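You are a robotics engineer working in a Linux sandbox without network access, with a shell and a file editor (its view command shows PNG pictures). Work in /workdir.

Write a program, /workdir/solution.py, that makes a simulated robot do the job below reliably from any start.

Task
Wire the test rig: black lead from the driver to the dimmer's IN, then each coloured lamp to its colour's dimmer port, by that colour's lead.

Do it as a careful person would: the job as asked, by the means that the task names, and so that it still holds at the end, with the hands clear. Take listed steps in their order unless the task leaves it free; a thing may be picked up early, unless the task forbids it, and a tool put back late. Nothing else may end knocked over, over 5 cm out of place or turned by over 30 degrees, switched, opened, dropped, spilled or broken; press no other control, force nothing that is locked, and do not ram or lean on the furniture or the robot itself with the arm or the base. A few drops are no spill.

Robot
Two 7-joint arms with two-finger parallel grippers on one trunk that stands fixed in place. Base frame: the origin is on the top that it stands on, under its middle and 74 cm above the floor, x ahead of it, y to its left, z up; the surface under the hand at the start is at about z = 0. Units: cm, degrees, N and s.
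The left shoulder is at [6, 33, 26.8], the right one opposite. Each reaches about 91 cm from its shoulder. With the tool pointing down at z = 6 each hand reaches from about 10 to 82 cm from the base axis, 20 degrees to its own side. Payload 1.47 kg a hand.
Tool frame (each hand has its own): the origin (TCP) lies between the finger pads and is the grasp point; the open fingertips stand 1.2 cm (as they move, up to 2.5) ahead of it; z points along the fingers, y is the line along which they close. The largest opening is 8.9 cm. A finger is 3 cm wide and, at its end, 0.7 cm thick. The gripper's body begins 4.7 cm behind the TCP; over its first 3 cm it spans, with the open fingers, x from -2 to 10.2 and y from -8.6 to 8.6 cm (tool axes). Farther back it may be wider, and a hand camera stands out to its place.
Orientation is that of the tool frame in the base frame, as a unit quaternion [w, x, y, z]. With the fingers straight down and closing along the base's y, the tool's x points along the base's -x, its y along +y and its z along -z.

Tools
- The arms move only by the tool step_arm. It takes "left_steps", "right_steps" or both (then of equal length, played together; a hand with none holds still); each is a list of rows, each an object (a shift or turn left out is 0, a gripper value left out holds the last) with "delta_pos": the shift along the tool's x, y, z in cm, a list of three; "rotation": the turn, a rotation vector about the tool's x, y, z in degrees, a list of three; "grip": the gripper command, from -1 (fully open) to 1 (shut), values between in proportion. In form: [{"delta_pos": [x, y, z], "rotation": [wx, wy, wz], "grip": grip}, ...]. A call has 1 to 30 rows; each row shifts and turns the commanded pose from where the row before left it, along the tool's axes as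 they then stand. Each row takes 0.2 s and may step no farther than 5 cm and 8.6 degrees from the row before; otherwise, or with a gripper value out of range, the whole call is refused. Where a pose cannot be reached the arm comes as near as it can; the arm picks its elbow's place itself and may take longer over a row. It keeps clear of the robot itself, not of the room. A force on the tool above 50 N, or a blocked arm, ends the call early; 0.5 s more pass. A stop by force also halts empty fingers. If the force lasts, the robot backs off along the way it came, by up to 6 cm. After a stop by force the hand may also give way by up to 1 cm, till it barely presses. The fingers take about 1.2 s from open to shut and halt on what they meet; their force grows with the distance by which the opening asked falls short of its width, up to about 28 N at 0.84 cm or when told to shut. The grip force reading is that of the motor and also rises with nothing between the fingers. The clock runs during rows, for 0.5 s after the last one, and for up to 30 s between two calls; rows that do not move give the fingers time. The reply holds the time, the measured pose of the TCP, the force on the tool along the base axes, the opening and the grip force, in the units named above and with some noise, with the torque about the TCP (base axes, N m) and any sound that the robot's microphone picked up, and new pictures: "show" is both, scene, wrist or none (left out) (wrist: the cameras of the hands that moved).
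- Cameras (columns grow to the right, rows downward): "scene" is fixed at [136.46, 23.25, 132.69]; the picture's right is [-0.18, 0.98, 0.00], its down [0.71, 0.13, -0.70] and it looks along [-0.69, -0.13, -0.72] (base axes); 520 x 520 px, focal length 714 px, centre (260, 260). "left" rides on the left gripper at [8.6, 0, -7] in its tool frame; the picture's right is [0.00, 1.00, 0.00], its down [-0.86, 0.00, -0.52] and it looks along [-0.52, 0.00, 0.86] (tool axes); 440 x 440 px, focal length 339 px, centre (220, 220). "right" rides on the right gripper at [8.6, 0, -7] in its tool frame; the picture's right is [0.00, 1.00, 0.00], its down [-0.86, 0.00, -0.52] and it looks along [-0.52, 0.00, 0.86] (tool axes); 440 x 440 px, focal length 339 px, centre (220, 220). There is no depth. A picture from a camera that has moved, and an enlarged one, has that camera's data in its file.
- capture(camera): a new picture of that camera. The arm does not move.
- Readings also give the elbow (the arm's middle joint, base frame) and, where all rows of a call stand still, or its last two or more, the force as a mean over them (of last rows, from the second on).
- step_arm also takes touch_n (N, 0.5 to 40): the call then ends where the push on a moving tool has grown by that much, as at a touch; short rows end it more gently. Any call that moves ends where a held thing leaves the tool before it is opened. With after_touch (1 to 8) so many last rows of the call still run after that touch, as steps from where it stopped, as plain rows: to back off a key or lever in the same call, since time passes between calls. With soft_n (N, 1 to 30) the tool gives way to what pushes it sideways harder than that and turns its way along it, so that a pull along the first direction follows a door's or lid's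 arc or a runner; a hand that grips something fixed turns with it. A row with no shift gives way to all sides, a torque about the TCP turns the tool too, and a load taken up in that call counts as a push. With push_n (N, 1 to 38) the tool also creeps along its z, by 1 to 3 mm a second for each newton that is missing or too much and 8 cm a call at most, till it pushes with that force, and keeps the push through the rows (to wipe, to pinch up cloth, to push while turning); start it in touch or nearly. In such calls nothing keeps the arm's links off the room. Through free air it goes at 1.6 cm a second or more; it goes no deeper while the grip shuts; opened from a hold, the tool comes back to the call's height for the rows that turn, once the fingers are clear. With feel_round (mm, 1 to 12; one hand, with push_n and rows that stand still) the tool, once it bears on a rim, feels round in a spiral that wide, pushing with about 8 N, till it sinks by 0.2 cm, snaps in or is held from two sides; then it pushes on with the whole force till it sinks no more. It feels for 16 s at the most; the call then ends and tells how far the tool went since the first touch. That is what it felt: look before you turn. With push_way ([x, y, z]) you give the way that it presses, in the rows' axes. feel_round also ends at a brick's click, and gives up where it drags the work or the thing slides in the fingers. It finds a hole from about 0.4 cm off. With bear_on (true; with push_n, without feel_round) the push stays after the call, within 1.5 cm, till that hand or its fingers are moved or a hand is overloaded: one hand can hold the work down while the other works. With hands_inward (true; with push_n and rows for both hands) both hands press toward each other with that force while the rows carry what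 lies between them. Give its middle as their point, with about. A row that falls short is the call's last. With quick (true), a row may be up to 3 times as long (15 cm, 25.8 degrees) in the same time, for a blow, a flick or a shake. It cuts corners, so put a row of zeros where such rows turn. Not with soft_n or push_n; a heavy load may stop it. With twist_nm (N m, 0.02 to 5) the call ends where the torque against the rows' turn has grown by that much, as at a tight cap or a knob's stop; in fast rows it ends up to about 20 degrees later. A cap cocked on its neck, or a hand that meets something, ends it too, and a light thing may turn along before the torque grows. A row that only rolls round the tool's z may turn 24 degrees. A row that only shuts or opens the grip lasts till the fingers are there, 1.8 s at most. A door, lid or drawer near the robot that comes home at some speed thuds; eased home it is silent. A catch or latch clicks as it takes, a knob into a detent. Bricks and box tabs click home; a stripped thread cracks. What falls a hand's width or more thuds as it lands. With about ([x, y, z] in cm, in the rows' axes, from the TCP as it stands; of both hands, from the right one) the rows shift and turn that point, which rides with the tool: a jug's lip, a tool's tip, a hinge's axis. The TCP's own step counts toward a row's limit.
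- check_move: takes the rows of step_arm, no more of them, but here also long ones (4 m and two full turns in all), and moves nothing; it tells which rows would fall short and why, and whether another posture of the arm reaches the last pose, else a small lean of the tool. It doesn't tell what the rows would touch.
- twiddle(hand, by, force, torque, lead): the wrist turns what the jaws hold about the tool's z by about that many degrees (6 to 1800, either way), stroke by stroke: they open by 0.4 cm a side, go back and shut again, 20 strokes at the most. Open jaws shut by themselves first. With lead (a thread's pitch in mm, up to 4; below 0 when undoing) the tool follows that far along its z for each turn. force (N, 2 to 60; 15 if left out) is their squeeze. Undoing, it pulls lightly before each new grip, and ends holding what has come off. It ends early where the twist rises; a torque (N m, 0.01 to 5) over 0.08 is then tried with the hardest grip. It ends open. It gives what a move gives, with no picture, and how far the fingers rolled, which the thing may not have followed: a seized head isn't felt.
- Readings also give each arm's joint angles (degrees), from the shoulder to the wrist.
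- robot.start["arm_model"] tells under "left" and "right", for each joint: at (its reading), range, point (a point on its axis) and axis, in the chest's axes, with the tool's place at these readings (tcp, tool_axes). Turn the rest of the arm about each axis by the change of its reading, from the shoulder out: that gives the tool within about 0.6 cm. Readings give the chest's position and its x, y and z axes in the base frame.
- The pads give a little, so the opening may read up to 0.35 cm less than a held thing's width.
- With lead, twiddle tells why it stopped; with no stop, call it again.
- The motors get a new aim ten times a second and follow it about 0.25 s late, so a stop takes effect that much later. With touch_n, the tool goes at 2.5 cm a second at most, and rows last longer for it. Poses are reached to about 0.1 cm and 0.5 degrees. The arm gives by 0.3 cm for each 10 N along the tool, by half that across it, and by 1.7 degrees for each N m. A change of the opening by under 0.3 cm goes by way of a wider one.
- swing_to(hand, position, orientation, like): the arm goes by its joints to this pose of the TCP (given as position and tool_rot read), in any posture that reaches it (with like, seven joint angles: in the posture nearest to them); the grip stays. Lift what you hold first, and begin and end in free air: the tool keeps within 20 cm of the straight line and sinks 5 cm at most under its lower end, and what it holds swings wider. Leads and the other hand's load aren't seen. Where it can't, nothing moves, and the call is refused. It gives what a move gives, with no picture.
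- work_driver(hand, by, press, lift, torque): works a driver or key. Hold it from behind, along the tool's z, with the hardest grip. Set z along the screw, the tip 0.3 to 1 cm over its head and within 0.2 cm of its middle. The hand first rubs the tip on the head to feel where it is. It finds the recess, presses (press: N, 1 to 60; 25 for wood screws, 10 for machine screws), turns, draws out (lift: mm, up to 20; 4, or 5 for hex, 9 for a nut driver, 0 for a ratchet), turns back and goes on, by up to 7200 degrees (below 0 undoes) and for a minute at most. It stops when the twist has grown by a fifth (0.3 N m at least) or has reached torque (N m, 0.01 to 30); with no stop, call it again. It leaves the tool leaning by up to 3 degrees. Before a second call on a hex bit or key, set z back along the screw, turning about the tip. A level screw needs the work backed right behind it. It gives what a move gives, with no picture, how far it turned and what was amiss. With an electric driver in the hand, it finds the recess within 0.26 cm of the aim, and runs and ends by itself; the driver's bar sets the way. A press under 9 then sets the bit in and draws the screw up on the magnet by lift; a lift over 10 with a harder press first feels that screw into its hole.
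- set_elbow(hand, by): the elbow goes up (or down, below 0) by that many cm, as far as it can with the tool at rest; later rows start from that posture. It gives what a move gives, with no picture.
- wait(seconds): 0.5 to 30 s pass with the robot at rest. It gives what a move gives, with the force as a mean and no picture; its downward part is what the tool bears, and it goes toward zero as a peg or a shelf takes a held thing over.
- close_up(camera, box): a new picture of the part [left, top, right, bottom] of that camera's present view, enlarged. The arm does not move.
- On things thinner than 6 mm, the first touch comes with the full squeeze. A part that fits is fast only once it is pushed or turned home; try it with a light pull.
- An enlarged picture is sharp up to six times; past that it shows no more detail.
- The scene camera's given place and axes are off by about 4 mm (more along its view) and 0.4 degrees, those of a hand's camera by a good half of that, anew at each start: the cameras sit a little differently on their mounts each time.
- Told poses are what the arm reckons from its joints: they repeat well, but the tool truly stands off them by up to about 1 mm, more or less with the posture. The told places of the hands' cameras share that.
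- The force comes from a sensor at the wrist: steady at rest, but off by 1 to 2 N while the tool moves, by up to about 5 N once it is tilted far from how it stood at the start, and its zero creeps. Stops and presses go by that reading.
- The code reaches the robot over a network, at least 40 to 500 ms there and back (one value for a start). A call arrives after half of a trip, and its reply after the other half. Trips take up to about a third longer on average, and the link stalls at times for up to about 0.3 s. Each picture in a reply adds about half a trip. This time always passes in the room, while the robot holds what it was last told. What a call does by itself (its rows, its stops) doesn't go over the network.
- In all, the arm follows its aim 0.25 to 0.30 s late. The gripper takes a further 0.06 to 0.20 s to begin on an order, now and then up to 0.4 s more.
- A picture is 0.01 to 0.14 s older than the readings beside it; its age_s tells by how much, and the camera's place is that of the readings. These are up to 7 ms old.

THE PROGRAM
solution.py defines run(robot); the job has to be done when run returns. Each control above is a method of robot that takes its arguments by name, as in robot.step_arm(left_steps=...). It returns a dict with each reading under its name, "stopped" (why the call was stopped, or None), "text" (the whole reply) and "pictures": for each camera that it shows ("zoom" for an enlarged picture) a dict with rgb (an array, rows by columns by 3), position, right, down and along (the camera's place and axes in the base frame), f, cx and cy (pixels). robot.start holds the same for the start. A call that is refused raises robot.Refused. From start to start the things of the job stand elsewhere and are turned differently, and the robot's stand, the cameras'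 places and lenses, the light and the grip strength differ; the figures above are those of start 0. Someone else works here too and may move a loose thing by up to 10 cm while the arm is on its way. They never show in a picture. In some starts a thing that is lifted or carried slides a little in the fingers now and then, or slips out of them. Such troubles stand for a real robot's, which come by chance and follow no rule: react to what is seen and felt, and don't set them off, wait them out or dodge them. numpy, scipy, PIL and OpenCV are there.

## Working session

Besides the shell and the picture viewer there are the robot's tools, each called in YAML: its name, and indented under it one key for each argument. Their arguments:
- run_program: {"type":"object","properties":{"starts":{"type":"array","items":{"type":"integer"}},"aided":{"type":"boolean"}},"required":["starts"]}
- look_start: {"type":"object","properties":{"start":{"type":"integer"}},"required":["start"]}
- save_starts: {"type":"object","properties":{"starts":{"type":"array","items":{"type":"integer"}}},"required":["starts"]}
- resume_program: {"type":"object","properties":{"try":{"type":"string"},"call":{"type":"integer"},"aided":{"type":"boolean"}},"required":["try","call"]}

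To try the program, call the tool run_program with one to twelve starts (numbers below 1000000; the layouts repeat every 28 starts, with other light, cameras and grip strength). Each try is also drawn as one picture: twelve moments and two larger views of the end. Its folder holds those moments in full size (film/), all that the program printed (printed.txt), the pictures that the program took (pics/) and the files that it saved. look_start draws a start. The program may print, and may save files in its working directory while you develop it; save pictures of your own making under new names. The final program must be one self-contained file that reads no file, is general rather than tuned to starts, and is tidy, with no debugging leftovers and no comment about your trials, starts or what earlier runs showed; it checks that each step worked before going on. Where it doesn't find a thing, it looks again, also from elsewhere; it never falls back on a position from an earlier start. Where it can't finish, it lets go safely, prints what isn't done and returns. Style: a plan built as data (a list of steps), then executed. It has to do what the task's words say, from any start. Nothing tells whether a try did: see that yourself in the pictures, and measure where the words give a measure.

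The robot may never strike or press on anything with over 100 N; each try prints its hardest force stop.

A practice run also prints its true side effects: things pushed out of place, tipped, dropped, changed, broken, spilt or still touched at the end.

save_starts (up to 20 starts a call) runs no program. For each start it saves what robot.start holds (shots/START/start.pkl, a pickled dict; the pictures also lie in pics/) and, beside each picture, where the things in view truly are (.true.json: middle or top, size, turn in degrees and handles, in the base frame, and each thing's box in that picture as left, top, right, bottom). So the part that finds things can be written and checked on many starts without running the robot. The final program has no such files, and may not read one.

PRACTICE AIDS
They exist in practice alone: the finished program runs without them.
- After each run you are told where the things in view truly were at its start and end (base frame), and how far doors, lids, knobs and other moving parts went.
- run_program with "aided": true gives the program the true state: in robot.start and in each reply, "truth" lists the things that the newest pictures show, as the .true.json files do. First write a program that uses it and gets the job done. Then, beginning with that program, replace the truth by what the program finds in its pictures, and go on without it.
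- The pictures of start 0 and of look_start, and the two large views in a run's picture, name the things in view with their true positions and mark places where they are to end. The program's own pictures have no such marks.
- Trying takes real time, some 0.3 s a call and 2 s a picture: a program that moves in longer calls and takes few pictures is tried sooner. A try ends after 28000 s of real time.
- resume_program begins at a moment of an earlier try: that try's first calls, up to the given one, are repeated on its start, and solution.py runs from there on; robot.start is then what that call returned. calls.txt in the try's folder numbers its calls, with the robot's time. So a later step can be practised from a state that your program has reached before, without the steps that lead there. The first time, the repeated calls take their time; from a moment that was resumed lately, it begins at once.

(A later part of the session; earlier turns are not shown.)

View /workdir/start0/pics/000_scene.png

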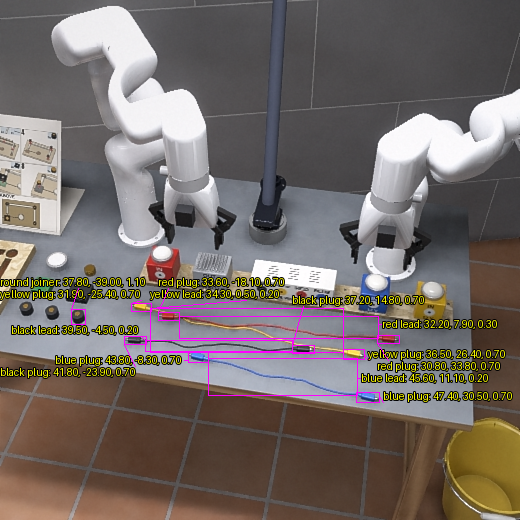

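```bash
cd /workdir && wc -l src/*.py && cat src/a_base.py src/b_sock.py
```

```text
   86 src/a_base.py
  131 src/b_sock.py
  247 src/c_plug.py
  194 src/d_grasp.py
   77 src/e_hand.py
  131 src/f_arms.py
  515 src/g_job.py
   47 src/z_dev.py
 1428 total
"""Wires the test rig: finds the sockets and the plugs with the hand cameras and plugs each lead in."""
from collections import defaultdict
from contextlib import suppress
from dataclasses import dataclass, field
from itertools import product

import cv2
import numpy as np
from scipy import ndimage
from scipy.optimize import least_squares
from scipy.spatial.transform import Rotation

UP = np.array([0.0, 0.0, 1.0])


# ---------------------------------------------------------------- geometry

def unit(v):
    return v / np.linalg.norm(v, axis=-1, keepdims=True)


def wrap(angle):
    return (angle + 180.0) % 360.0 - 180.0


def heading(yaw):
    return np.array([np.cos(np.radians(yaw)), np.sin(np.radians(yaw)), 0.0])


def yaw_of(v):
    return float(np.degrees(np.arctan2(v[1], v[0])))


def turn(axis, angle):
    return Rotation.from_euler(axis, angle, degrees=True).as_matrix()


def tool_axes(yaw, tilt=0.0, roll=0.0):
    """Fingers down with the camera toward yaw; tilt leans the wrist to the camera's side, roll to the tool's +y."""
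    return turn("z", yaw) @ np.diag([1.0, -1.0, -1.0]) @ turn("x", roll) @ turn("y", -tilt)


def lattice(xs, ys, zs):
    return np.stack(np.meshgrid(xs, ys, zs, indexing="ij"), -1).reshape(-1, 3).astype(float)


def disk(radius):
    size = 2 * int(round(radius)) + 1
    return cv2.getStructuringElement(cv2.MORPH_ELLIPSE, (size, size))


class View:
    """A picture with its camera; shift corrects the camera's told place."""

    def __init__(self, picture, shift=0.0):
        self.rgb = np.asarray(picture["rgb"], np.float32)
        self.origin = np.asarray(picture["position"], float) + shift
        self.axes = np.array([picture["right"], picture["down"], picture["along"]], float)
        self.f = float(picture["f"])
        self.centre = np.array([picture["cx"], picture["cy"]], float) - 0.5

    def project(self, points):
        p = (np.asarray(points) - self.origin) @ self.axes.T
        return self.f * p[..., :2] / np.maximum(p[..., 2:], 1e-3) + self.centre

    def ray(self, pixels):
        p = (np.asarray(pixels, float) - self.centre) / self.f
        return unit(p @ self.axes[:2] + self.axes[2])

    def on_plane(self, pixels, point, normal):
        rays = self.ray(pixels)
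        return self.origin + rays * (((point - self.origin) @ normal) / (rays @ normal))[..., None]

    def shows(self, points, margin=0.0):
        p = self.project(points)
        return ((p >= margin) & (p <= np.array(self.rgb.shape[1::-1]) - 1 - margin)).all(-1)

    def at(self, pixels, image=None):
        image = self.rgb if image is None else image
        pixels = np.asarray(pixels, np.float32)
        grid = pixels.reshape(-1, pixels.shape[-2], 2)
        values = cv2.remap(image, grid, None, cv2.INTER_LINEAR, borderMode=cv2.BORDER_REPLICATE)
        return values.reshape(pixels.shape[:-1] + image.shape[2:])

    def sample(self, points, image=None):
        return self.at(self.project(points), image)


# ---------------------------------------------------------------- hand cameras

CAMERA = np.array([8.6, 0.0, -7.0])
CAMERA_AXES = np.array([[0.0, 1.0, 0.0], [-0.8556, 0.0, -0.5176], [-0.5176, 0.0, 0.8556]])


def tool_pixels(view, shift, points):
    """Pixels of points given in the tool frame of the camera's own hand."""
    seen = (points - CAMERA - shift) @ CAMERA_AXES.T
    return view.f * seen[..., :2] / seen[..., 2:] + view.centre


def camera_shift(pictures, opening):
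    """How far a hand camera sits off its told place (tool axes), from the outline of its open fingers."""
    view = View(pictures[0])
    light = np.mean([np.log(np.float32(p["rgb"]).max(2) + 25) for p in pictures], 0)
    light = cv2.GaussianBlur(light, (0, 0), 0.6)
    inner, outer = opening / 2, opening / 2 + 0.7
    outline = [((1.43, inner + 0.3, 1.19), (1.43, outer - 0.1, 1.19), (0, -1)),
               ((1.1, inner, 1.09), (-1.1, inner, 1.09), (-1, 0)),
               ((-1.45, inner, 0.5), (-1.45, inner, -1.5), (-1, 0))]

    def contrast(shifts, gap):
        total = 0.0
        for (start, end, outward), side in product(outline, (-1, 1)):
            pixels = tool_pixels(view, shifts[:, None], np.linspace(start, end, 10) * [1, side, 1])
            across = gap * np.array(outward) * [side, 1]
            total = total + (view.at(pixels + across, light) - view.at(pixels - across, light)).mean(1)
        return total

    shift = np.zeros(3)
    for reach, gap in ((0.75, 1.5), (0.12, 0.8)):
        shifts = shift + lattice(*[np.linspace(-reach, reach, 25)] * 3)
        shift = shifts[np.argmax(contrast(shifts, gap))]
    return shift


# ---------------------------------------------------------------- colours

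HUES = {"red": 0.0, "yellow": 49.0, "blue": 217.0}


def balanced(rgb):
    """The picture without its colour cast, judged by its grey parts."""
    pixels = rgb[::4, ::4].reshape(-1, 3)
    top = pixels.max(1)
    grey = pixels[(top - pixels.min(1) < 0.25 * top) & (top > 50) & (top < 245)]
    if len(grey) < 50:
        return rgb
    return rgb / np.float32(np.median(grey / grey.mean(1, keepdims=True), 0))


def tint(rgb, colour):
    """Saturation where the hue is that of the colour, else 0."""
    rgb = np.float32(rgb)
    hue, saturation, value = cv2.cvtColor(rgb.reshape(-1, 1, 3), cv2.COLOR_RGB2HSV).reshape(rgb.shape).T
    return (saturation * value / (value + 12) * (np.abs(wrap(hue - HUES[colour])) < 16)).T


def looks_like(rgb, colour):
    return (rgb.max(-1) < 110) & (np.ptp(rgb, axis=-1) < 28) if colour == "black" else tint(rgb, colour) > 0.3


def colour_name(rgb):
    name = max(HUES, key=lambda colour: tint(rgb, colour))
    return name if tint(rgb, name) > 0.35 else None


# ---------------------------------------------------------------- sockets

SOCKET_HEIGHT = 4.3
SOCKET_RADIUS = 1.25


def ring(normal, count):
    angles = (np.arange(count) + 0.5) * 2 * np.pi / count
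    return np.outer(np.cos(angles), np.cross(UP, normal)) + np.outer(np.sin(angles), UP)


def spot_sockets(view, normal):
    """Round socket plates that face about along the normal: (score, (colour, kind), place)."""
    rgb = balanced(view.rgb)
    pixels = np.float32(np.mgrid[:rgb.shape[0], :rgb.shape[1]][::-1].transpose(1, 2, 0))
    places = view.on_plane(pixels, SOCKET_HEIGHT * UP, UP)
    spokes = ring(normal, 16)
    inner = np.array([view.sample(places + 0.7 * SOCKET_RADIUS * s, rgb) for s in spokes])
    outer = np.array([view.sample(places + 1.17 * SOCKET_RADIUS * s, rgb) for s in spokes])
    plate, face = inner.mean(0), np.median(outer, 0)
    way = unit(face - plate + 1e-3)
    contrast = np.sort(((outer - inner) * way).sum(-1), 0)[:8].mean(0)
    score = contrast / (np.linalg.norm(inner.std(0), axis=-1) + 20)
    rays = view.ray(pixels)
    score[(rays @ normal > -0.3) | (rays[..., 2] > -0.2)] = 0
    found = []
    for v, u in np.argwhere((score == ndimage.maximum_filter(score, 11)) & (score > 1.4)):
        plate_colour, face_colour = colour_name(plate[v, u]), colour_name(face[v, u])
        if rgb[v, u].max() > 0.75 * max(plate[v, u].max(), face[v, u].max()):
            continue
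        if face_colour:
            name = (face_colour, "lamp")
        elif plate[v, u].max() < 0.55 * face[v, u].max():
            name = ("black", None)
        elif plate_colour:
            name = (plate_colour, "dimmer")
        else:
            continue
        found.append((float(score[v, u]), name, places[v, u]))
    return found


def plate_rim(view, place, normal):
    """Pixels on the rim of the socket plate that lies near the place, or None."""
    spokes = ring(normal, 48)
    basis = np.array([np.cross(UP, normal), UP])
    radius = SOCKET_RADIUS
    for reach in (0.55, 0.3, 0.18):
        radii = radius + np.linspace(-reach, reach, 61)
        points = place + spokes[:, None] * radii[:, None]
        if not view.shows(points).all():
            return None
        values = view.sample(points)
        way = unit(np.median(values[:, -12:], (0, 1)) - np.median(values[:, :12], (0, 1)) + 1e-3)
        slope = ndimage.gaussian_filter1d(values @ way, 0.04 / (radii[1] - radii[0]), axis=1, order=1, mode="nearest")
        rim = radii[slope.argmax(1), None] * spokes
        fit = least_squares(lambda c: np.linalg.norm(rim - c[:2] @ basis, axis=1) - c[2], [0, 0, radius],
                            loss="cauchy", f_scale=0.03)
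        pixels = view.project(place + rim)[np.abs(fit.fun) < 0.06]
        place, radius = place + fit.x[:2] @ basis, fit.x[2]
    return pixels if len(pixels) >= 32 and abs(radius - SOCKET_RADIUS) < 0.15 else None
```

```bash
cd /workdir && cat src/c_plug.py src/d_grasp.py
```

```text
# ---------------------------------------------------------------- plugs and leads on the table

COLOURS = ("black", *HUES)
LEAD_WIDTH = 0.4
PLUG_WIDTH = 1.4
PLUG_HALF = 1.5     # from the middle of the body to either of its ends
PIN_TIP = 2.5       # from the middle of the body to the tip of the pin


def plug_parts():
    """Convex parts of a plug, as points in its own frame (x toward the pin): body and strain relief."""
    half = np.array([PLUG_HALF, PLUG_WIDTH / 2, PLUG_WIDTH / 2])
    signs = lattice((-1, 1), (-1, 1), (-1, 1))
    rounding = unit(lattice((0, 1), (0, 1), (0, 1))[1:])
    body = (signs[:, None] * (half - 0.22 + 0.22 * rounding)).reshape(-1, 3)
    circle = ring(np.array([1.0, 0.0, 0.0]), 12)
    relief = np.vstack([0.45 * circle - [PLUG_HALF, 0, 0], 0.29 * circle - [PLUG_HALF + 1.0, 0, 0]])
    return body, relief


PLUG_PARTS = plug_parts()


def silhouette(shape, parts):
    """The union of the convex hulls of the given pixel sets, from 0 to 1."""
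    image = np.zeros(shape, np.uint8)
    for pixels in parts:
        hull = cv2.convexHull(np.int32(np.round(np.clip(pixels, -2e4, 2e4) * 16)))
        cv2.fillConvexPoly(image, hull, 1, cv2.LINE_8, 4)
    return image


def climb(score, start, steps, rounds=4):
    """Pattern search for the nearest maximum: (parameters, score)."""
    best, steps = np.array(start, float), np.diag(np.array(steps, float))
    top = score(best)
    for _ in range(rounds):
        for _ in range(12):
            trials = np.vstack([best + steps, best - steps])
            scores = [score(trial) for trial in trials]
            if max(scores) <= top:
                break
            best, top = trials[np.argmax(scores)], max(scores)
        steps = steps / 2
    return best, top


@dataclass
class Plug:
    colour: str
    middle: np.ndarray
    yaw: float      # the way the pin points
    score: float


@dataclass
class Rig:
    sockets: dict
    normal: np.ndarray

    def __post_init__(self):
        self.origin = np.mean(list(self.sockets.values()), 0) * [1, 1, 0]
        self.axes = np.array([self.normal, np.cross(UP, self.normal), UP])
        along = self.local(np.array(list(self.sockets.values())))[:, 1]
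        self.ends = (along.min() - 5.5, along.max() + 5.5)

    def local(self, points):
        """Distance in front of the socket faces, place along the rig, and height."""
        return (points - self.origin) @ self.axes.T

    def world(self, points):
        return np.asarray(points, float) @ self.axes + self.origin

    def blocks(self):
        """Corners of the board and of the row of devices on it."""
        return [self.world(lattice((-7.0, front), self.ends, (0.0, top))) for front, top in ((0.65, 1.3), (0.1, 9.0))]


class TopView:
    """What a picture shows of the table in front of the rig, as seen from above."""

    CELL = 0.1

    def __init__(self, view, rig, filled):
        self.view, self.rig, self.filled = view, rig, set(filled)
        width = view.rgb.shape[1] - 1
        last_row = view.centre[1] + 0.08 * view.f
        corners = view.on_plane([[0, 0], [width, 0], [0, last_row], [width, last_row]], PLUG_WIDTH / 2 * UP, UP)
        self.corner = corners.min(0)
        rows, columns = np.int32((corners.max(0) - self.corner)[:2] / self.CELL)
        self.points = self.place(np.mgrid[:rows, :columns][::-1].transpose(1, 2, 0))
        pixels = view.project(self.points)
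        self.picture = balanced(view.rgb)
        self.rgb = view.at(pixels, self.picture)
        self.seen = view.shows(self.points) & (pixels[..., 1] < last_row) & ~self.hidden()
        self.masks, darkness = self.segment()
        self.solid = self.solids(darkness)

    def place(self, cells):
        cells = np.asarray(cells, float)
        return self.corner + self.CELL * np.stack([cells[..., 1], cells[..., 0], 0 * cells[..., 0]], -1)

    def cell(self, points):
        """Column and row at which points appear, whatever their height."""
        rays = np.asarray(points) - self.view.origin
        flat = self.view.origin + rays * (self.corner[2] - self.view.origin[2]) / np.minimum(rays[..., 2:], -1.0)
        return (flat - self.corner)[..., 1::-1] / self.CELL

    def hidden(self):
        """Where the rig, and the plugs that sit in it, are seen in place of the table."""
        stub = lattice((0.0, 3.6), (-0.9, 0.9), (-0.9, 0.9)) @ self.rig.axes
        blocks = self.rig.blocks() + [self.rig.sockets[name] + stub for name in self.filled]
        return silhouette(self.points.shape[:2], [self.cell(block) for block in blocks]) > 0

    def segment(self):
        """For each colour, how surely (0 to 1) a cell shows its lead; and how much darker than the table it is."""
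        rgb = cv2.GaussianBlur(self.rgb, (0, 0), 0.6)
        value = rgb.max(2)
        saturation = (value - rgb.min(2)) / (value + 12)
        grey = self.seen & (saturation < 0.18)
        grey = cv2.morphologyEx(np.uint8(grey & (value > 0.62 * np.median(value[grey]))), cv2.MORPH_OPEN, disk(2))
        labels, _ = ndimage.label(grey)
        broad = np.isin(labels, labels[cv2.distanceTransform(grey, cv2.DIST_L2, 3) > 1.5 / self.CELL])
        local = self.rig.local(self.points)
        by_rig = (local[..., 0] < 8) & (local[..., 1] > self.rig.ends[0]) & (local[..., 1] < self.rig.ends[1])
        self.table = silhouette(grey.shape, [np.argwhere(broad | by_rig)[:, ::-1]] if broad.any() else []) > 0
        valid = self.seen & (cv2.dilate(np.uint8(self.table), disk(2)) > 0)
        masks = {colour: np.clip((tint(rgb, colour) - 0.17) / 0.26, 0, 1) * valid for colour in HUES}
        plain = self.seen & self.table & (saturation < 0.25)
        nearest = ndimage.distance_transform_edt(grey == 0, return_distances=False, return_indices=True)
        ground = cv2.medianBlur(np.uint8(np.clip(np.where(plain, value, value[tuple(nearest)]), 1, 255)), 55)
        darkness = np.float32((1 - value / ground) * valid * (1 - np.max(list(masks.values()), 0)))
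        glossy = cv2.morphologyEx(darkness, cv2.MORPH_CLOSE, disk(7))
        masks["black"] = np.clip(((darkness + glossy) / 2 - 0.08) / 0.3, 0, 1) * np.clip((0.4 - saturation) / 0.1, 0, 1)
        return {colour: np.float32(mask) for colour, mask in masks.items()}, darkness

    def evidence(self, colour):
        """From 1 where a cell shows the colour's lead to -1 on bare table; near 0 where it may be hidden."""
        others = np.max([self.masks[c] for c in COLOURS if c != colour], 0)
        own = self.masks[colour]
        return np.float32(np.where(self.seen, own - (1 - own) * (1 - 0.7 * others), -0.3))

    def plugs(self, colour):
        """The colour's plugs that lie on the table, the surest first."""
        evidence = self.evidence(colour)
        thick = cv2.GaussianBlur(evidence, (0, 0), 0.5 / self.CELL)
        peaks = np.argwhere((thick == ndimage.maximum_filter(thick, 15)) & (thick > -0.05))
        around = lattice((-1.3, 1.3), (-1.3, 1.3), (0,))
        peaks = [p for p in peaks if self.view.shows(self.points[tuple(p)] + around).all()
                 and self.value(self.table, self.points[tuple(p)] + 0.7 * around, 1.0).min() > 0.5]
        peaks = sorted(peaks, key=lambda p: -thick[tuple(p)])[:8]
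        found = []
        for plug in sorted((self.fit(colour, evidence, p[::-1]) for p in peaks), key=lambda plug: -plug.score):
            if plug.score > 0.48 and all(np.linalg.norm(plug.middle - other.middle) > 1.4 for other in found):
                found.append(plug)
        return found

    def fit(self, colour, evidence, cell):
        """The plug whose outline best matches the patch round the cell."""
        size, zoom = 90, 2
        patch = cv2.getRectSubPix(cv2.copyMakeBorder(evidence, 1, 1, 1, 1, cv2.BORDER_CONSTANT, value=-0.3),
                                  (size, size), (cell[0] + 1.0, cell[1] + 1.0))
        patch = cv2.resize(patch, None, fx=zoom, fy=zoom)

        def draw(pose, parts):
            middle, axes = np.array([*pose[:2], PLUG_WIDTH / 2]), turn("z", pose[2])
            return silhouette(patch.shape, [(self.cell(p @ axes.T + middle) - cell + size / 2) * zoom - 0.5 for p in parts])

        stub = lattice((-3.2, -2.5), (-0.15, 0.15), (-0.1, 0.1))

        def cover(pose):
            return cv2.mean(patch, draw(pose, (*PLUG_PARTS, stub)))[0]

        starts = sorted(([*self.place(cell)[:2], yaw] for yaw in range(0, 360, 15)), key=cover)
        starts = starts[-2:] + [starts[-1] + np.array([0, 0, 180])]
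        pose, inside = max((climb(cover, start, (0.3, 0.3, 6)) for start in starts), key=lambda result: result[1])
        shape = draw(pose, PLUG_PARTS)
        halo = cv2.dilate(shape, disk(6 * zoom)) - cv2.dilate(shape, disk(2 * zoom))
        neck = cv2.mean(patch, draw(pose, [stub]))[0]
        score = (inside - cv2.mean(patch, halo)[0]) / 2 + 0.25 * min(neck, 0)
        return Plug(colour, np.array([*pose[:2], PLUG_WIDTH / 2]), wrap(pose[2]), score)

    def occupancy(self, name):
        """How much of a plug (0 to 1) is seen sticking out of the socket."""
        spots = self.rig.sockets[name] + lattice(np.arange(0.3, 3.7, 0.1), (-0.3, 0.0, 0.3), (0.0,)) @ self.rig.axes
        match = looks_like(self.view.sample(spots, self.picture), name[0]) & self.view.shows(spots)
        return match.reshape(-1, 3).any(1).mean()

    def value(self, image, points, outside=0.0):
        cells = self.cell(points)
        return ndimage.map_coordinates(np.float32(image), [cells[..., 1], cells[..., 0]], order=1, cval=outside)

    def solids(self, darkness):
        """For each colour, the cells that surely show its lead; the dark rim beside a coloured thing is its shadow."""
        solids = {colour: cv2.morphologyEx(np.uint8(self.masks[colour] > 0.5), cv2.MORPH_OPEN, disk(1)) for colour in HUES}
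        solids = {colour: cv2.morphologyEx(solid, cv2.MORPH_CLOSE, disk(4)) for colour, solid in solids.items()}
        coloured, dark = np.max(list(solids.values()), 0), np.uint8(self.masks["black"] > 0.75)
        free = cv2.morphologyEx(dark * (1 - cv2.dilate(coloured, disk(5))), cv2.MORPH_OPEN, disk(1))
        pins = cv2.dilate(cv2.erode(coloured, disk(5)), disk(18)) > 0
        labels, _ = ndimage.label(free)
        deep = np.bincount(labels.ravel(), (free * (self.masks["black"] > 0.95)).ravel()) > 20
        solids["black"] = np.uint8(deep[labels] | (cv2.erode(darkness, np.ones((2, 2))) > 0.44) & ~pins)
        for _ in range(4):
            solids["black"] = dark * cv2.dilate(solids["black"], disk(8))
        return solids

    def clutter(self):
        """Cells under any lead or other thing, and cells under something thicker than a lead."""
        solids = list(self.solid.values())
        return np.max(solids, 0), np.max([cv2.morphologyEx(solid, cv2.MORPH_OPEN, disk(5)) for solid in solids], 0)

    def outline(self, plug):
        parts = [self.cell(part @ turn("z", plug.yaw).T + plug.middle) for part in PLUG_PARTS]
        return silhouette(self.seen.shape, parts)

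    def crossed(self, plug, back, front, half_width):
        """Whether another lead lies over this stretch of the plug's axis."""
        spots = lattice(np.arange(back, front, 0.1), np.linspace(-half_width, half_width, 7), (half_width,))
        others = np.max([self.masks[c] for c in COLOURS if c != plug.colour], 0)
        over = self.value(others, spots @ turn("z", plug.yaw).T + plug.middle) > 0.7
        return over.sum() > 8

    def wired(self, colour):
        """Cells under the other leads that are plugged in, and so hang in the air."""
        return np.max([np.zeros(self.seen.shape, np.uint8)] + [self.solid[c] for c, _ in self.filled if c != colour], 0)

    def trace(self, plug):
        """Points every half cm along the lead from the plug's tail on, as far as it can be followed."""
        own = cv2.GaussianBlur(self.masks[plug.colour], (0, 0), 1.5)
        veiled = cv2.dilate(np.uint8((np.max(list(self.masks.values()), 0) > 0.6) | ~self.seen), disk(2))
        yaw = plug.yaw + 180
        path, sure, doubt = [plug.middle + (PLUG_HALF + 1.0) * heading(yaw)], 1, 0.0
        bends = np.arange(-18, 19, 3)
        while doubt < 6 and len(path) < 64:
            height = max(path[-1][2] - 0.07, LEAD_WIDTH / 2)
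            start = np.array([*path[-1][:2], height])
            support = self.value(own, np.array([start + np.outer([0.5, 1.0, 1.5, 2.5], heading(yaw + b)) for b in bends]))
            best = np.argmax(support @ [0.4, 0.3, 0.2, 0.1] - 0.002 * np.abs(bends))
            yaw += bends[best]
            path.append(start + 0.5 * heading(yaw))
            if support[best, 0] > 0.35:
                sure, doubt = len(path), 0.0
            else:
                doubt += 1 - 0.6 * self.value(veiled, path[-1:])[0]
        return np.array(path[:sure])


# ---------------------------------------------------------------- grasps

FULL_OPENING = 8.9
FINGER_REACH = 2.48     # fingertips ahead of the TCP when they are nearly shut
OVERHANG = 0.65         # the plug's middle is held this far ahead of the fingers' middle
WORK_TILT = 5.0
STIFF_POINTS = 14       # so much of a lead's path moves as one piece with the plug
DEVICE_SIZES = {"lamp": (3.15, 9.3), "driver": (4.1, 8.0), "dimmer": (2.7, 7.3)}     # reach beside a socket, height


@dataclass
class Pose:
    position: np.ndarray
    yaw: float
    tilt: float = 0.0
    roll: float = 0.0

    @property
    def axes(self):
        return tool_axes(self.yaw, self.tilt, self.roll)

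    def moved(self, shift):
        return Pose(self.position + shift, self.yaw, self.tilt, self.roll)


@dataclass
class Grasp:
    pose: Pose
    opening: float
    width: float    # of what is taken
    cost: float


def gripper_points(opening):
    """Points on the outside of the fingers, their linkage and the camera, in the tool frame."""
    behind_tip = np.arange(0.0, 8.1, 0.5)
    outer = opening / 2 + np.interp(behind_tip, (0, 1.3, 1.5, 3.5, 4.0, 5.5, 6.7), (0.7, 0.7, 1.3, 1.5, 1.9, 3.35, 5.1))
    fingers = [[x * (1.0 if back < 4 else 1.3), share * y, FINGER_REACH - back]
               for back, y in zip(behind_tip, outer) for x in (-1.5, 0, 1.5) for share in np.linspace(-1, 1, 7)]
    return np.vstack([fingers, lattice(np.linspace(2, 10.2, 8), (-2.1, 0, 2.1), (-4.7, -6.5))])


def hits_rig(rig, filled, pose, opening):
    """Whether the gripper, at the pose or on its way down to it, meets the rig or a plug that sits in it."""
    points = gripper_points(opening)
    points = np.vstack([points - [0, 0, back] for back in (0, 1, 2, 3, 4)]) @ pose.axes.T + pose.position
    out, along, height = rig.local(points).T
    hit = (out < 0.65) & (height < 1.35) & (along > rig.ends[0] - 0.5) & (along < rig.ends[1] + 0.5)
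    for name, socket in rig.sockets.items():
        aside = np.abs(along - rig.local(socket)[1])
        half_width, top = DEVICE_SIZES[name[1]]
        hit |= (out < 0.25) & (aside < half_width + 0.35) & (height < 7.6)
        hit |= (out < 0.0) & (aside < half_width - 0.3) & (height < top + 0.3)
        if name in filled:
            hit |= (out < 4.8) & (aside < 1.3) & (np.abs(height - socket[2]) < 1.3)
    return hit.any()


def resting_pose(spot, yaw, tilt, roll, opening, clearance):
    """The pose with the fingertips' middle over the spot and their lowest corner at the clearance."""
    axes = tool_axes(yaw, tilt, roll)
    corners = lattice((-1.5, 1.5), (-opening / 2 - 0.7, opening / 2 + 0.7), (0,)) @ axes.T
    height = clearance - corners[:, 2].min()
    tips = spot + axes[:, 2] * (height - spot[2]) / axes[2, 2]
    return Pose(tips - FINGER_REACH * axes[:, 2], yaw, tilt, roll)


def under_fingers(top, image, spot, yaw, inner, opening):
    """The area (cm2) of the image that lies where the fingers come down and close."""
    across = np.arange(inner, opening / 2 + 0.85, 0.1)
    cells = lattice(np.arange(-1.6, 1.65, 0.1), np.r_[across, -across], (0,))
    return top.value(image, cells @ turn("z", yaw).T + spot).sum() * 0.01


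def plug_grasps(top, plug, bold=False):
    """Ways to take the plug by its body, camera on the lead's side, the best first.

    The fingers may shut over a lead that lies flat on the table; only bold grasps risk one that may be raised.
    """
    if top.crossed(plug, -1.3, 1.3, 0.45):
        return []
    apart = 1 - cv2.dilate(top.outline(plug), disk(2))
    thin, thick = (image * apart for image in top.clutter())
    if not bold:
        leaned_on = top.crossed(plug, -4.5, -1.3, 0.1) or top.crossed(plug, -1.3, 1.5, 0.75)
        thick = np.maximum(thick, thin if leaned_on else top.wired(plug.colour))
    yaw = plug.yaw + 180
    grasps = []
    for opening, aside in ((2.9, 0.0), (2.3, 0.0), (2.3, 0.22), (2.3, -0.22), (4.2, 0.0)):
        spot = plug.middle + OVERHANG * heading(yaw) + aside * heading(yaw + 90)
        if under_fingers(top, thick, spot, yaw, 0.6, opening) > 0.08:
            continue
        leads = under_fingers(top, thin, spot, yaw, 0.6, opening)
        for tilt, roll in product((WORK_TILT, 16.0), (0, 6, -6, 12, -12)):
            pose = resting_pose(spot, yaw, tilt, roll, opening, 0.15)
            cost = abs(roll) / 7 + (tilt - WORK_TILT) / 3 + abs(opening - 2.9) + 2 * abs(aside)
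            if leads > 0.15:
                high = resting_pose(spot, yaw, tilt, 0, opening, 0.48)
                pose, cost = pose.moved(max(0.0, high.position[2] - pose.position[2]) * UP), cost + 1.5 + leads
            if not hits_rig(top.rig, top.filled, pose, opening):
                grasps.append(Grasp(pose, opening, PLUG_WIDTH, cost))
    return sorted(grasps, key=lambda grasp: grasp.cost)


def too_near(rig, plug):
    """Whether the plug lies so near the rig that the gripper has to lean far over to take it."""
    spot = plug.middle - OVERHANG * heading(plug.yaw)
    return all(hits_rig(rig, (), resting_pose(spot, plug.yaw + 180, WORK_TILT, roll, 2.9, 0.15), 2.9) for roll in (0, 7, -7))


def lead_grasps(top, plug, path):
    """Ways to take the lead, by the plug's tail or farther along its path, the best first."""
    own = cv2.dilate(top.outline(plug), disk(2))
    cv2.polylines(own, [np.int32(np.round(top.cell(path)))], False, 1, 7)
    others = np.max([top.masks[c] > 0.5 for c in HUES if c != plug.colour], 0)
    thin, thick = (image * (1 - own) for image in top.clutter())
    crowd = 8.0 * np.maximum(thin, others) + 16.0 * top.wired(plug.colour) + 25.0 * thick
    options = []
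    for opening, roll in product((1.9, 1.4), (0, 7, -7, 14, -14, 20, -20, 26, -26)):
        spot = plug.middle - (PLUG_HALF + 1.9) * heading(plug.yaw)
        options.append((spot, plug.yaw + 180, roll, opening, 0.8, opening * abs(roll) / 8 + 1.9 - opening))
    for i in range(4, len(path) - 3):
        bare = top.value(top.masks[plug.colour], np.linspace(path[i - 3:i + 3], path[i - 2:i + 4], 4)) > 0.4
        course = yaw_of(path[i + 3] - path[i - 3])
        to_rig = np.clip(wrap(2 * (yaw_of(top.rig.axes[1]) - course)) / 2, -20, 20)
        for (opening, outward), skew in product(((1.9, 0.0), (1.3, 0.0), (1.3, 0.25)), (0, to_rig)):
            cost = 0.25 * i + 10 * (1 - bare.mean()) + 3 * (1.9 - opening + outward) + 0.1 * abs(skew)
            spot = path[i - 2:i + 3].mean(0) + outward * top.rig.normal
            options.append((spot, course + skew, 0.0, opening + 0.03 * abs(skew), LEAD_WIDTH, cost))
    grasps = []
    for spot, yaw, roll, opening, width, cost in options:
        pose = resting_pose(spot, yaw, 0.0, roll, opening, 0.04)
        if not hits_rig(top.rig, top.filled, pose, opening):
            grasps.append(Grasp(pose, opening, width, cost + under_fingers(top, crowd, spot, yaw, 0.05, opening)))
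    return sorted(grasps, key=lambda grasp: grasp.cost)


def towed(plug, path, shift):
    """Where the plug comes to lie when the far end of the path is drawn by the shift: (middle, yaw)."""
    if len(path) <= STIFF_POINTS:
        return plug.middle + shift, plug.yaw
    joints = np.vstack([path[-7:6:-16], plug.middle]) * [1, 1, 0]
    links = np.linalg.norm(np.diff(joints, axis=0), axis=1)
    for _ in range(12):
        joints[0] += shift / 12
        for i, link in enumerate(links):
            joints[i + 1] = joints[i] + link * unit(joints[i + 1] - joints[i])
    return joints[-1] + plug.middle[2] * UP, yaw_of(joints[-1] - joints[-2])


def clearing_shift(tops, plug, path, far_end, anchored, shortest):
    """The shift of the path's last point that leaves the plug in the open and disturbs the least."""
    rig, grip, onward = tops[0].rig, path[-1], unit((path[-1] - plug.middle) * [1, 1, 0])
    plug_room = lattice(np.arange(-3.5, 3.1, 0.25), np.arange(-2.75, 2.8, 0.25), (0,))
    lead_room = lattice(np.arange(-2, 10.1, 0.25), np.arange(-1.75, 1.8, 0.25), (0,)) @ turn("z", yaw_of(onward)).T + grip
    loose, crowds, gaps = [], [], []
    for top in tops:
        foreign = cv2.dilate(top.masks[plug.colour], disk(3)) < 0.5
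        thin, thick = (image * foreign for image in top.clutter())
        wired = top.wired(plug.colour)
        loose.append((thin + 3 * thick) * (1 - wired))
        crowds.append(thin + 3 * thick + 3 * wired)
        gaps.append(cv2.distanceTransform(1 - wired, cv2.DIST_L2, 3).clip(0, 6 / top.CELL) * top.CELL)

    def highest(images, points):
        return np.max([top.value(image, points) for top, image in zip(tops, images)], 0)

    def gap(points):
        return np.min([top.value(image, points + 2 * UP, 6.0) for top, image in zip(tops, gaps)], 0)

    def cost(shift):
        middle, yaw = towed(plug, path, shift)
        way = np.linspace(grip, grip + shift, 60)
        total = 0.025 * (shift @ shift) + 40 * highest(crowds, plug_room @ turn("z", yaw).T + middle).mean()
        total += 15 * highest(loose, lead_room + shift).mean()
        total += 7 * highest(loose, way[:, None] + np.outer((0, 4, 8, 12), onward)).max(0).clip(0, 1).mean()
        passage = gap(way).clip(0, 3) + 0.1
        total += 25 * (1 - passage.min() / passage[0]) - 1.2 * gap(middle[None])[0]
        places = [middle, grip + shift]
        total += sum(2.5 * max(0.0, 7.2 - out) + 3 * max(0.0, out - 22) for out in rig.local(np.array(places))[:, 0])
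        if anchored:
            slack = max(np.linalg.norm(grip - far_end), 25 - len(path) / 2)
            total += 3 * max(0.0, np.linalg.norm(grip + shift - far_end) - slack)
        elif far_end is not None:
            chord = unit(far_end - grip)
            places.append(far_end + chord * (shift @ chord))
        if len(path) > STIFF_POINTS:
            total += 5 * max(0.0, -shift @ onward)
        return total + sum(2 * max(0.0, rig.ends[0] + 1 - y, y - rig.ends[1] + 3) for y in rig.local(np.array(places))[:, 1])

    distances = [distance for distance in (3, 3.75, 4.5, 6, 8, 11, 14, 18) if distance >= shortest]
    return min((distance * heading(yaw) for yaw in range(0, 360, 15) for distance in distances), key=cost)
```

```bash
cd /workdir && cat src/e_hand.py src/f_arms.py
```

```text
# ---------------------------------------------------------------- the plug in the hand

HAND_BOX = (140, 215, 300, 375)


@dataclass
class Hold:
    """Where a plug's middle is in the tool frame, and the tilt of the tool at which the plug is level."""
    x: float
    z: float
    tilt: float

    @property
    def middle(self):
        return np.array([self.x, 0.0, self.z])

    def is_sound(self):
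        return -1.7 < self.x < -0.1 and 0.5 < self.z < 2.8 and -3 < self.tilt < 25


def plug_edges():
    """Edges of a plug that cross the picture, as weight and spots (x back, y, z down, rounding toward the pin's side)."""
    def rim(side, ys):
        return [(side * (0.31 - PLUG_HALF), y, side * (0.31 - PLUG_WIDTH / 2), side * np.sqrt(0.31 ** 2 - max(abs(y) - 0.39, 0) ** 2))
                for y in np.outer(ys, (-1, 1)).flat]

    def arc(x, radius, angles):
        return [(x, radius * np.sin(a), radius * np.cos(a), 0.0) for a in np.radians(angles)]

    pin = [(0.25 - PIN_TIP, y, 0.0, np.sqrt(0.25 ** 2 - y ** 2)) for y in (-0.12, -0.04, 0.04, 0.12)]
    return [(0.35, rim(1, (0.33, 0.4, 0.47))), (0.3, rim(-1, (0.46, 0.53))), (0.12, pin),
            (0.08, arc(PLUG_HALF + 1.0, 0.29, (-50, 50, 150, 180, 210))), (0.15, arc(PLUG_HALF, 0.45, range(140, 221, 20)))]


def in_hand_pixels(view, shift, holds, spots):
    """Pixels of the plug's spots for each of the holds (x, z, tilt)."""
    x, y, z, rounding = np.array(spots).T
    cos, sin = np.cos(np.radians(holds[:, 2:])), np.sin(np.radians(holds[:, 2:]))
    points = np.stack(np.broadcast_arrays(holds[:, :1] + cos * x + sin * z, y, holds[:, 1:2] - sin * x + cos * z), -1)
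    return tool_pixels(view, shift, points + np.outer(rounding, CAMERA_AXES[1]))


def back_colours(view, shift, hold):
    """What the picture shows where the held plug's upper side is."""
    back = [(x, y, -PLUG_WIDTH / 2, 0.0) for x in np.linspace(-1.2, 1.8, 12) for y in np.linspace(-0.45, 0.45, 5)]
    return view.at(in_hand_pixels(view, shift, np.array([[hold.x, hold.z, hold.tilt]]), back))[0]


def carries_other_lead(view, shift, colour, hold):
    rgb = back_colours(view, shift, hold)
    other = np.any([looks_like(rgb, c) for c in HUES if c != colour], 0)
    if colour != "black":
        other |= looks_like(rgb, "black") & (np.ptp(rgb, axis=-1) < 11)
    LOG("other", other.mean())
    return other.mean() > 0.2


def find_hold(view, shift, colour, expected):
    """How the plug sits between the fingers, or None if no plug of the colour is seen there."""
    rgb = cv2.GaussianBlur(view.rgb, (0, 0), sigmaX=2.0, sigmaY=1.3)
    slope = np.linalg.norm(np.gradient(np.log(rgb + 25), axis=0), axis=2)
    edges = np.float32(slope / (slope + 0.04) * (slope / (cv2.dilate(slope, np.ones((9, 1))) + 1e-6)))
    prior = np.array([expected.x, expected.z, expected.tilt])

    def best_of(holds):
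        fit = sum(weight * view.at(in_hand_pixels(view, shift, holds, spots), edges).mean(1)
                  for weight, spots in plug_edges())
        doubt = 0.05 * np.log1p((((holds - prior) / [0.5, 0.12, 3.0]) ** 2).sum(1))
        return holds[np.argmax(fit - doubt)], fit[np.argmax(fit - doubt)], np.max(fit - doubt)

    slides = lattice(np.arange(-1.5, 1.5, 0.025), np.arange(-0.96, 1.0, 0.04), (0,))
    hold, fit, _ = max((best_of(prior + slides + [0, 0, pitch]) for pitch in np.arange(-30, 31, 1.5)), key=lambda r: r[2])
    share = looks_like(back_colours(view, shift, Hold(*hold)), colour).mean()
    LOG("hold", hold, fit, share)
    return Hold(*hold) if fit > 0.4 and share > 0.25 else None


# ---------------------------------------------------------------- arms

SIDE = {"left": 1.0, "right": -1.0}
OTHER = {"left": "right", "right": "left"}
ELBOW_UP = [0, -30, 0, 120, 0, 80, 0]


class Setback(Exception):
    """A step did not work out and has to be taken up again."""


class Arms:
    """Moves the hands through poses given in the base frame."""

    def __init__(self, robot):
        self.robot = robot
        self.state = robot.start
        self.shut = set()
        self.sounds = ""
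        self.camera_shift = {hand: np.zeros(3) for hand in SIDE}
        self.shoulder = {hand: np.array(robot.start["arm_model"][hand]["point"][0]) + robot.start["chest position"]
                         for hand in SIDE}

    def bearing(self, hand, position):
        return yaw_of(position - self.shoulder[hand])

    def span(self, hand, position):
        return np.linalg.norm((position - self.shoulder[hand])[:2])

    def wrist_yaw(self, hand, position, yaw):
        """The same yaw, counted so that it lies within the wrist's range."""
        bearing = self.bearing(hand, position)
        return bearing + wrap(yaw - bearing)

    def pose(self, hand):
        w, x, y, z = self.state[hand + "_tool_rot"]
        upright = Rotation.from_quat([x, y, z, w]) * Rotation.from_euler("x", 180, degrees=True)
        yaw, roll, tilt = upright.as_euler("ZXY", degrees=True)
        position = np.array(self.state[hand + "_position"], float)
        return Pose(position, self.wrist_yaw(hand, position, yaw), tilt, roll)

    def opening(self, hand):
        return self.state[hand + "_gripper_width"]

    def force(self, hand):
        return np.array(self.state[hand + "_force"], float)

    def step(self, rows, **options):
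        self.state = self.robot.step_arm(**{hand + "_steps": r for hand, r in rows.items()}, **options)
        self.sounds += str(self.state.get("heard") or "")
        return self.state

    def heard(self, sound):
        """Whether the sound came since it was last asked for."""
        before, self.sounds = self.sounds, self.sounds.replace(sound, "")
        return before != self.sounds

    def rows(self, hand, waypoints, pace):
        rows, here = [], self.pose(hand)
        for goal in waypoints:
            start = np.array([*here.position, here.yaw, here.tilt, here.roll])
            change = np.array([*goal.position, goal.yaw, goal.tilt, goal.roll]) - start
            count = int(max(np.linalg.norm(change[:3]) / pace, np.linalg.norm(change[3:]) / 7.0)) + 1
            for i in range(1, count + 1):
                values = start + change * i / count
                there = Pose(values[:3], *values[3:])
                rows.append({"delta_pos": (here.axes.T @ (there.position - here.position)).tolist(),
                             "rotation": Rotation.from_matrix(here.axes.T @ there.axes).as_rotvec(degrees=True).tolist()})
                here = there
        return rows

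    def move(self, paths, pace=4.5, opening=None, **options):
        """Takes each hand through its waypoints; tells whether all arrived."""
        rows = {hand: self.rows(hand, waypoints, pace) for hand, waypoints in paths.items()}
        count = max(map(len, rows.values()))
        for hand in rows:
            rows[hand] += [{}] * (count - len(rows[hand]))
            if opening is not None:
                rows[hand][0]["grip"] = 1 - 2 * opening / FULL_OPENING
        for first in range(0, count, 30):
            if self.step({hand: r[first:first + 30] for hand, r in rows.items()}, **options)["stopped"]:
                break
        return all(self.is_at(hand, waypoints[-1]) for hand, waypoints in paths.items())

    def is_at(self, hand, goal):
        pose = self.pose(hand)
        angle = np.degrees(Rotation.from_matrix(pose.axes.T @ goal.axes).magnitude())
        return np.linalg.norm(pose.position - goal.position) < 0.5 and angle < 3

    def go(self, hand, *waypoints, **options):
        if not (self.move({hand: waypoints}, **options)
                or not self.state["stopped"] and self.move({hand: waypoints[-1:]}, **options)):
            raise Setback(f"the {hand} hand did not arrive ({self.state['stopped'] or 'out of reach'})")

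    def nudge(self, hand, shift):
        self.step({hand: [{"delta_pos": (self.pose(hand).axes.T @ shift).tolist()}]})

    def open(self, hand, opening):
        self.shut.discard(hand)
        self.step({hand: [{"grip": 1 - 2 * opening / FULL_OPENING}]})

    def close(self, hand):
        self.shut.add(hand)
        self.step({hand: [{"grip": 1.0}, {}]}, soft_n=6)

    def holds(self, hand, widths):
        return widths[0] < self.opening(hand) < widths[1] and self.state[hand + "_finger_force"] > 8

    def reaches(self, hand, *waypoints):
        rows = self.rows(hand, waypoints, 4.5)
        return len(rows) > 30 or "short" not in self.robot.check_move(**{hand + "_steps": rows})["text"]

    def swing(self, hand, pose):
        x, y, z, w = Rotation.from_matrix(pose.axes).as_quat().tolist()
        with suppress(self.robot.Refused):
            self.state = self.robot.swing_to(hand=hand, position=pose.position.tolist(), orientation=[w, x, y, z],
                                             like=ELBOW_UP)

    def picture(self, hand, box=None):
        if box is None:
            return self.robot.capture(camera=hand)["pictures"][hand]
        return self.robot.close_up(camera=hand, box=[int(b) for b in box])["pictures"]["zoom"]

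    def view_of(self, hand, picture):
        tool = np.array([picture["right"], picture["down"], picture["along"]]).T @ CAMERA_AXES
        return View(picture, tool @ self.camera_shift[hand])

    def look(self, hand, box=None):
        return self.view_of(hand, self.picture(hand, box))
```

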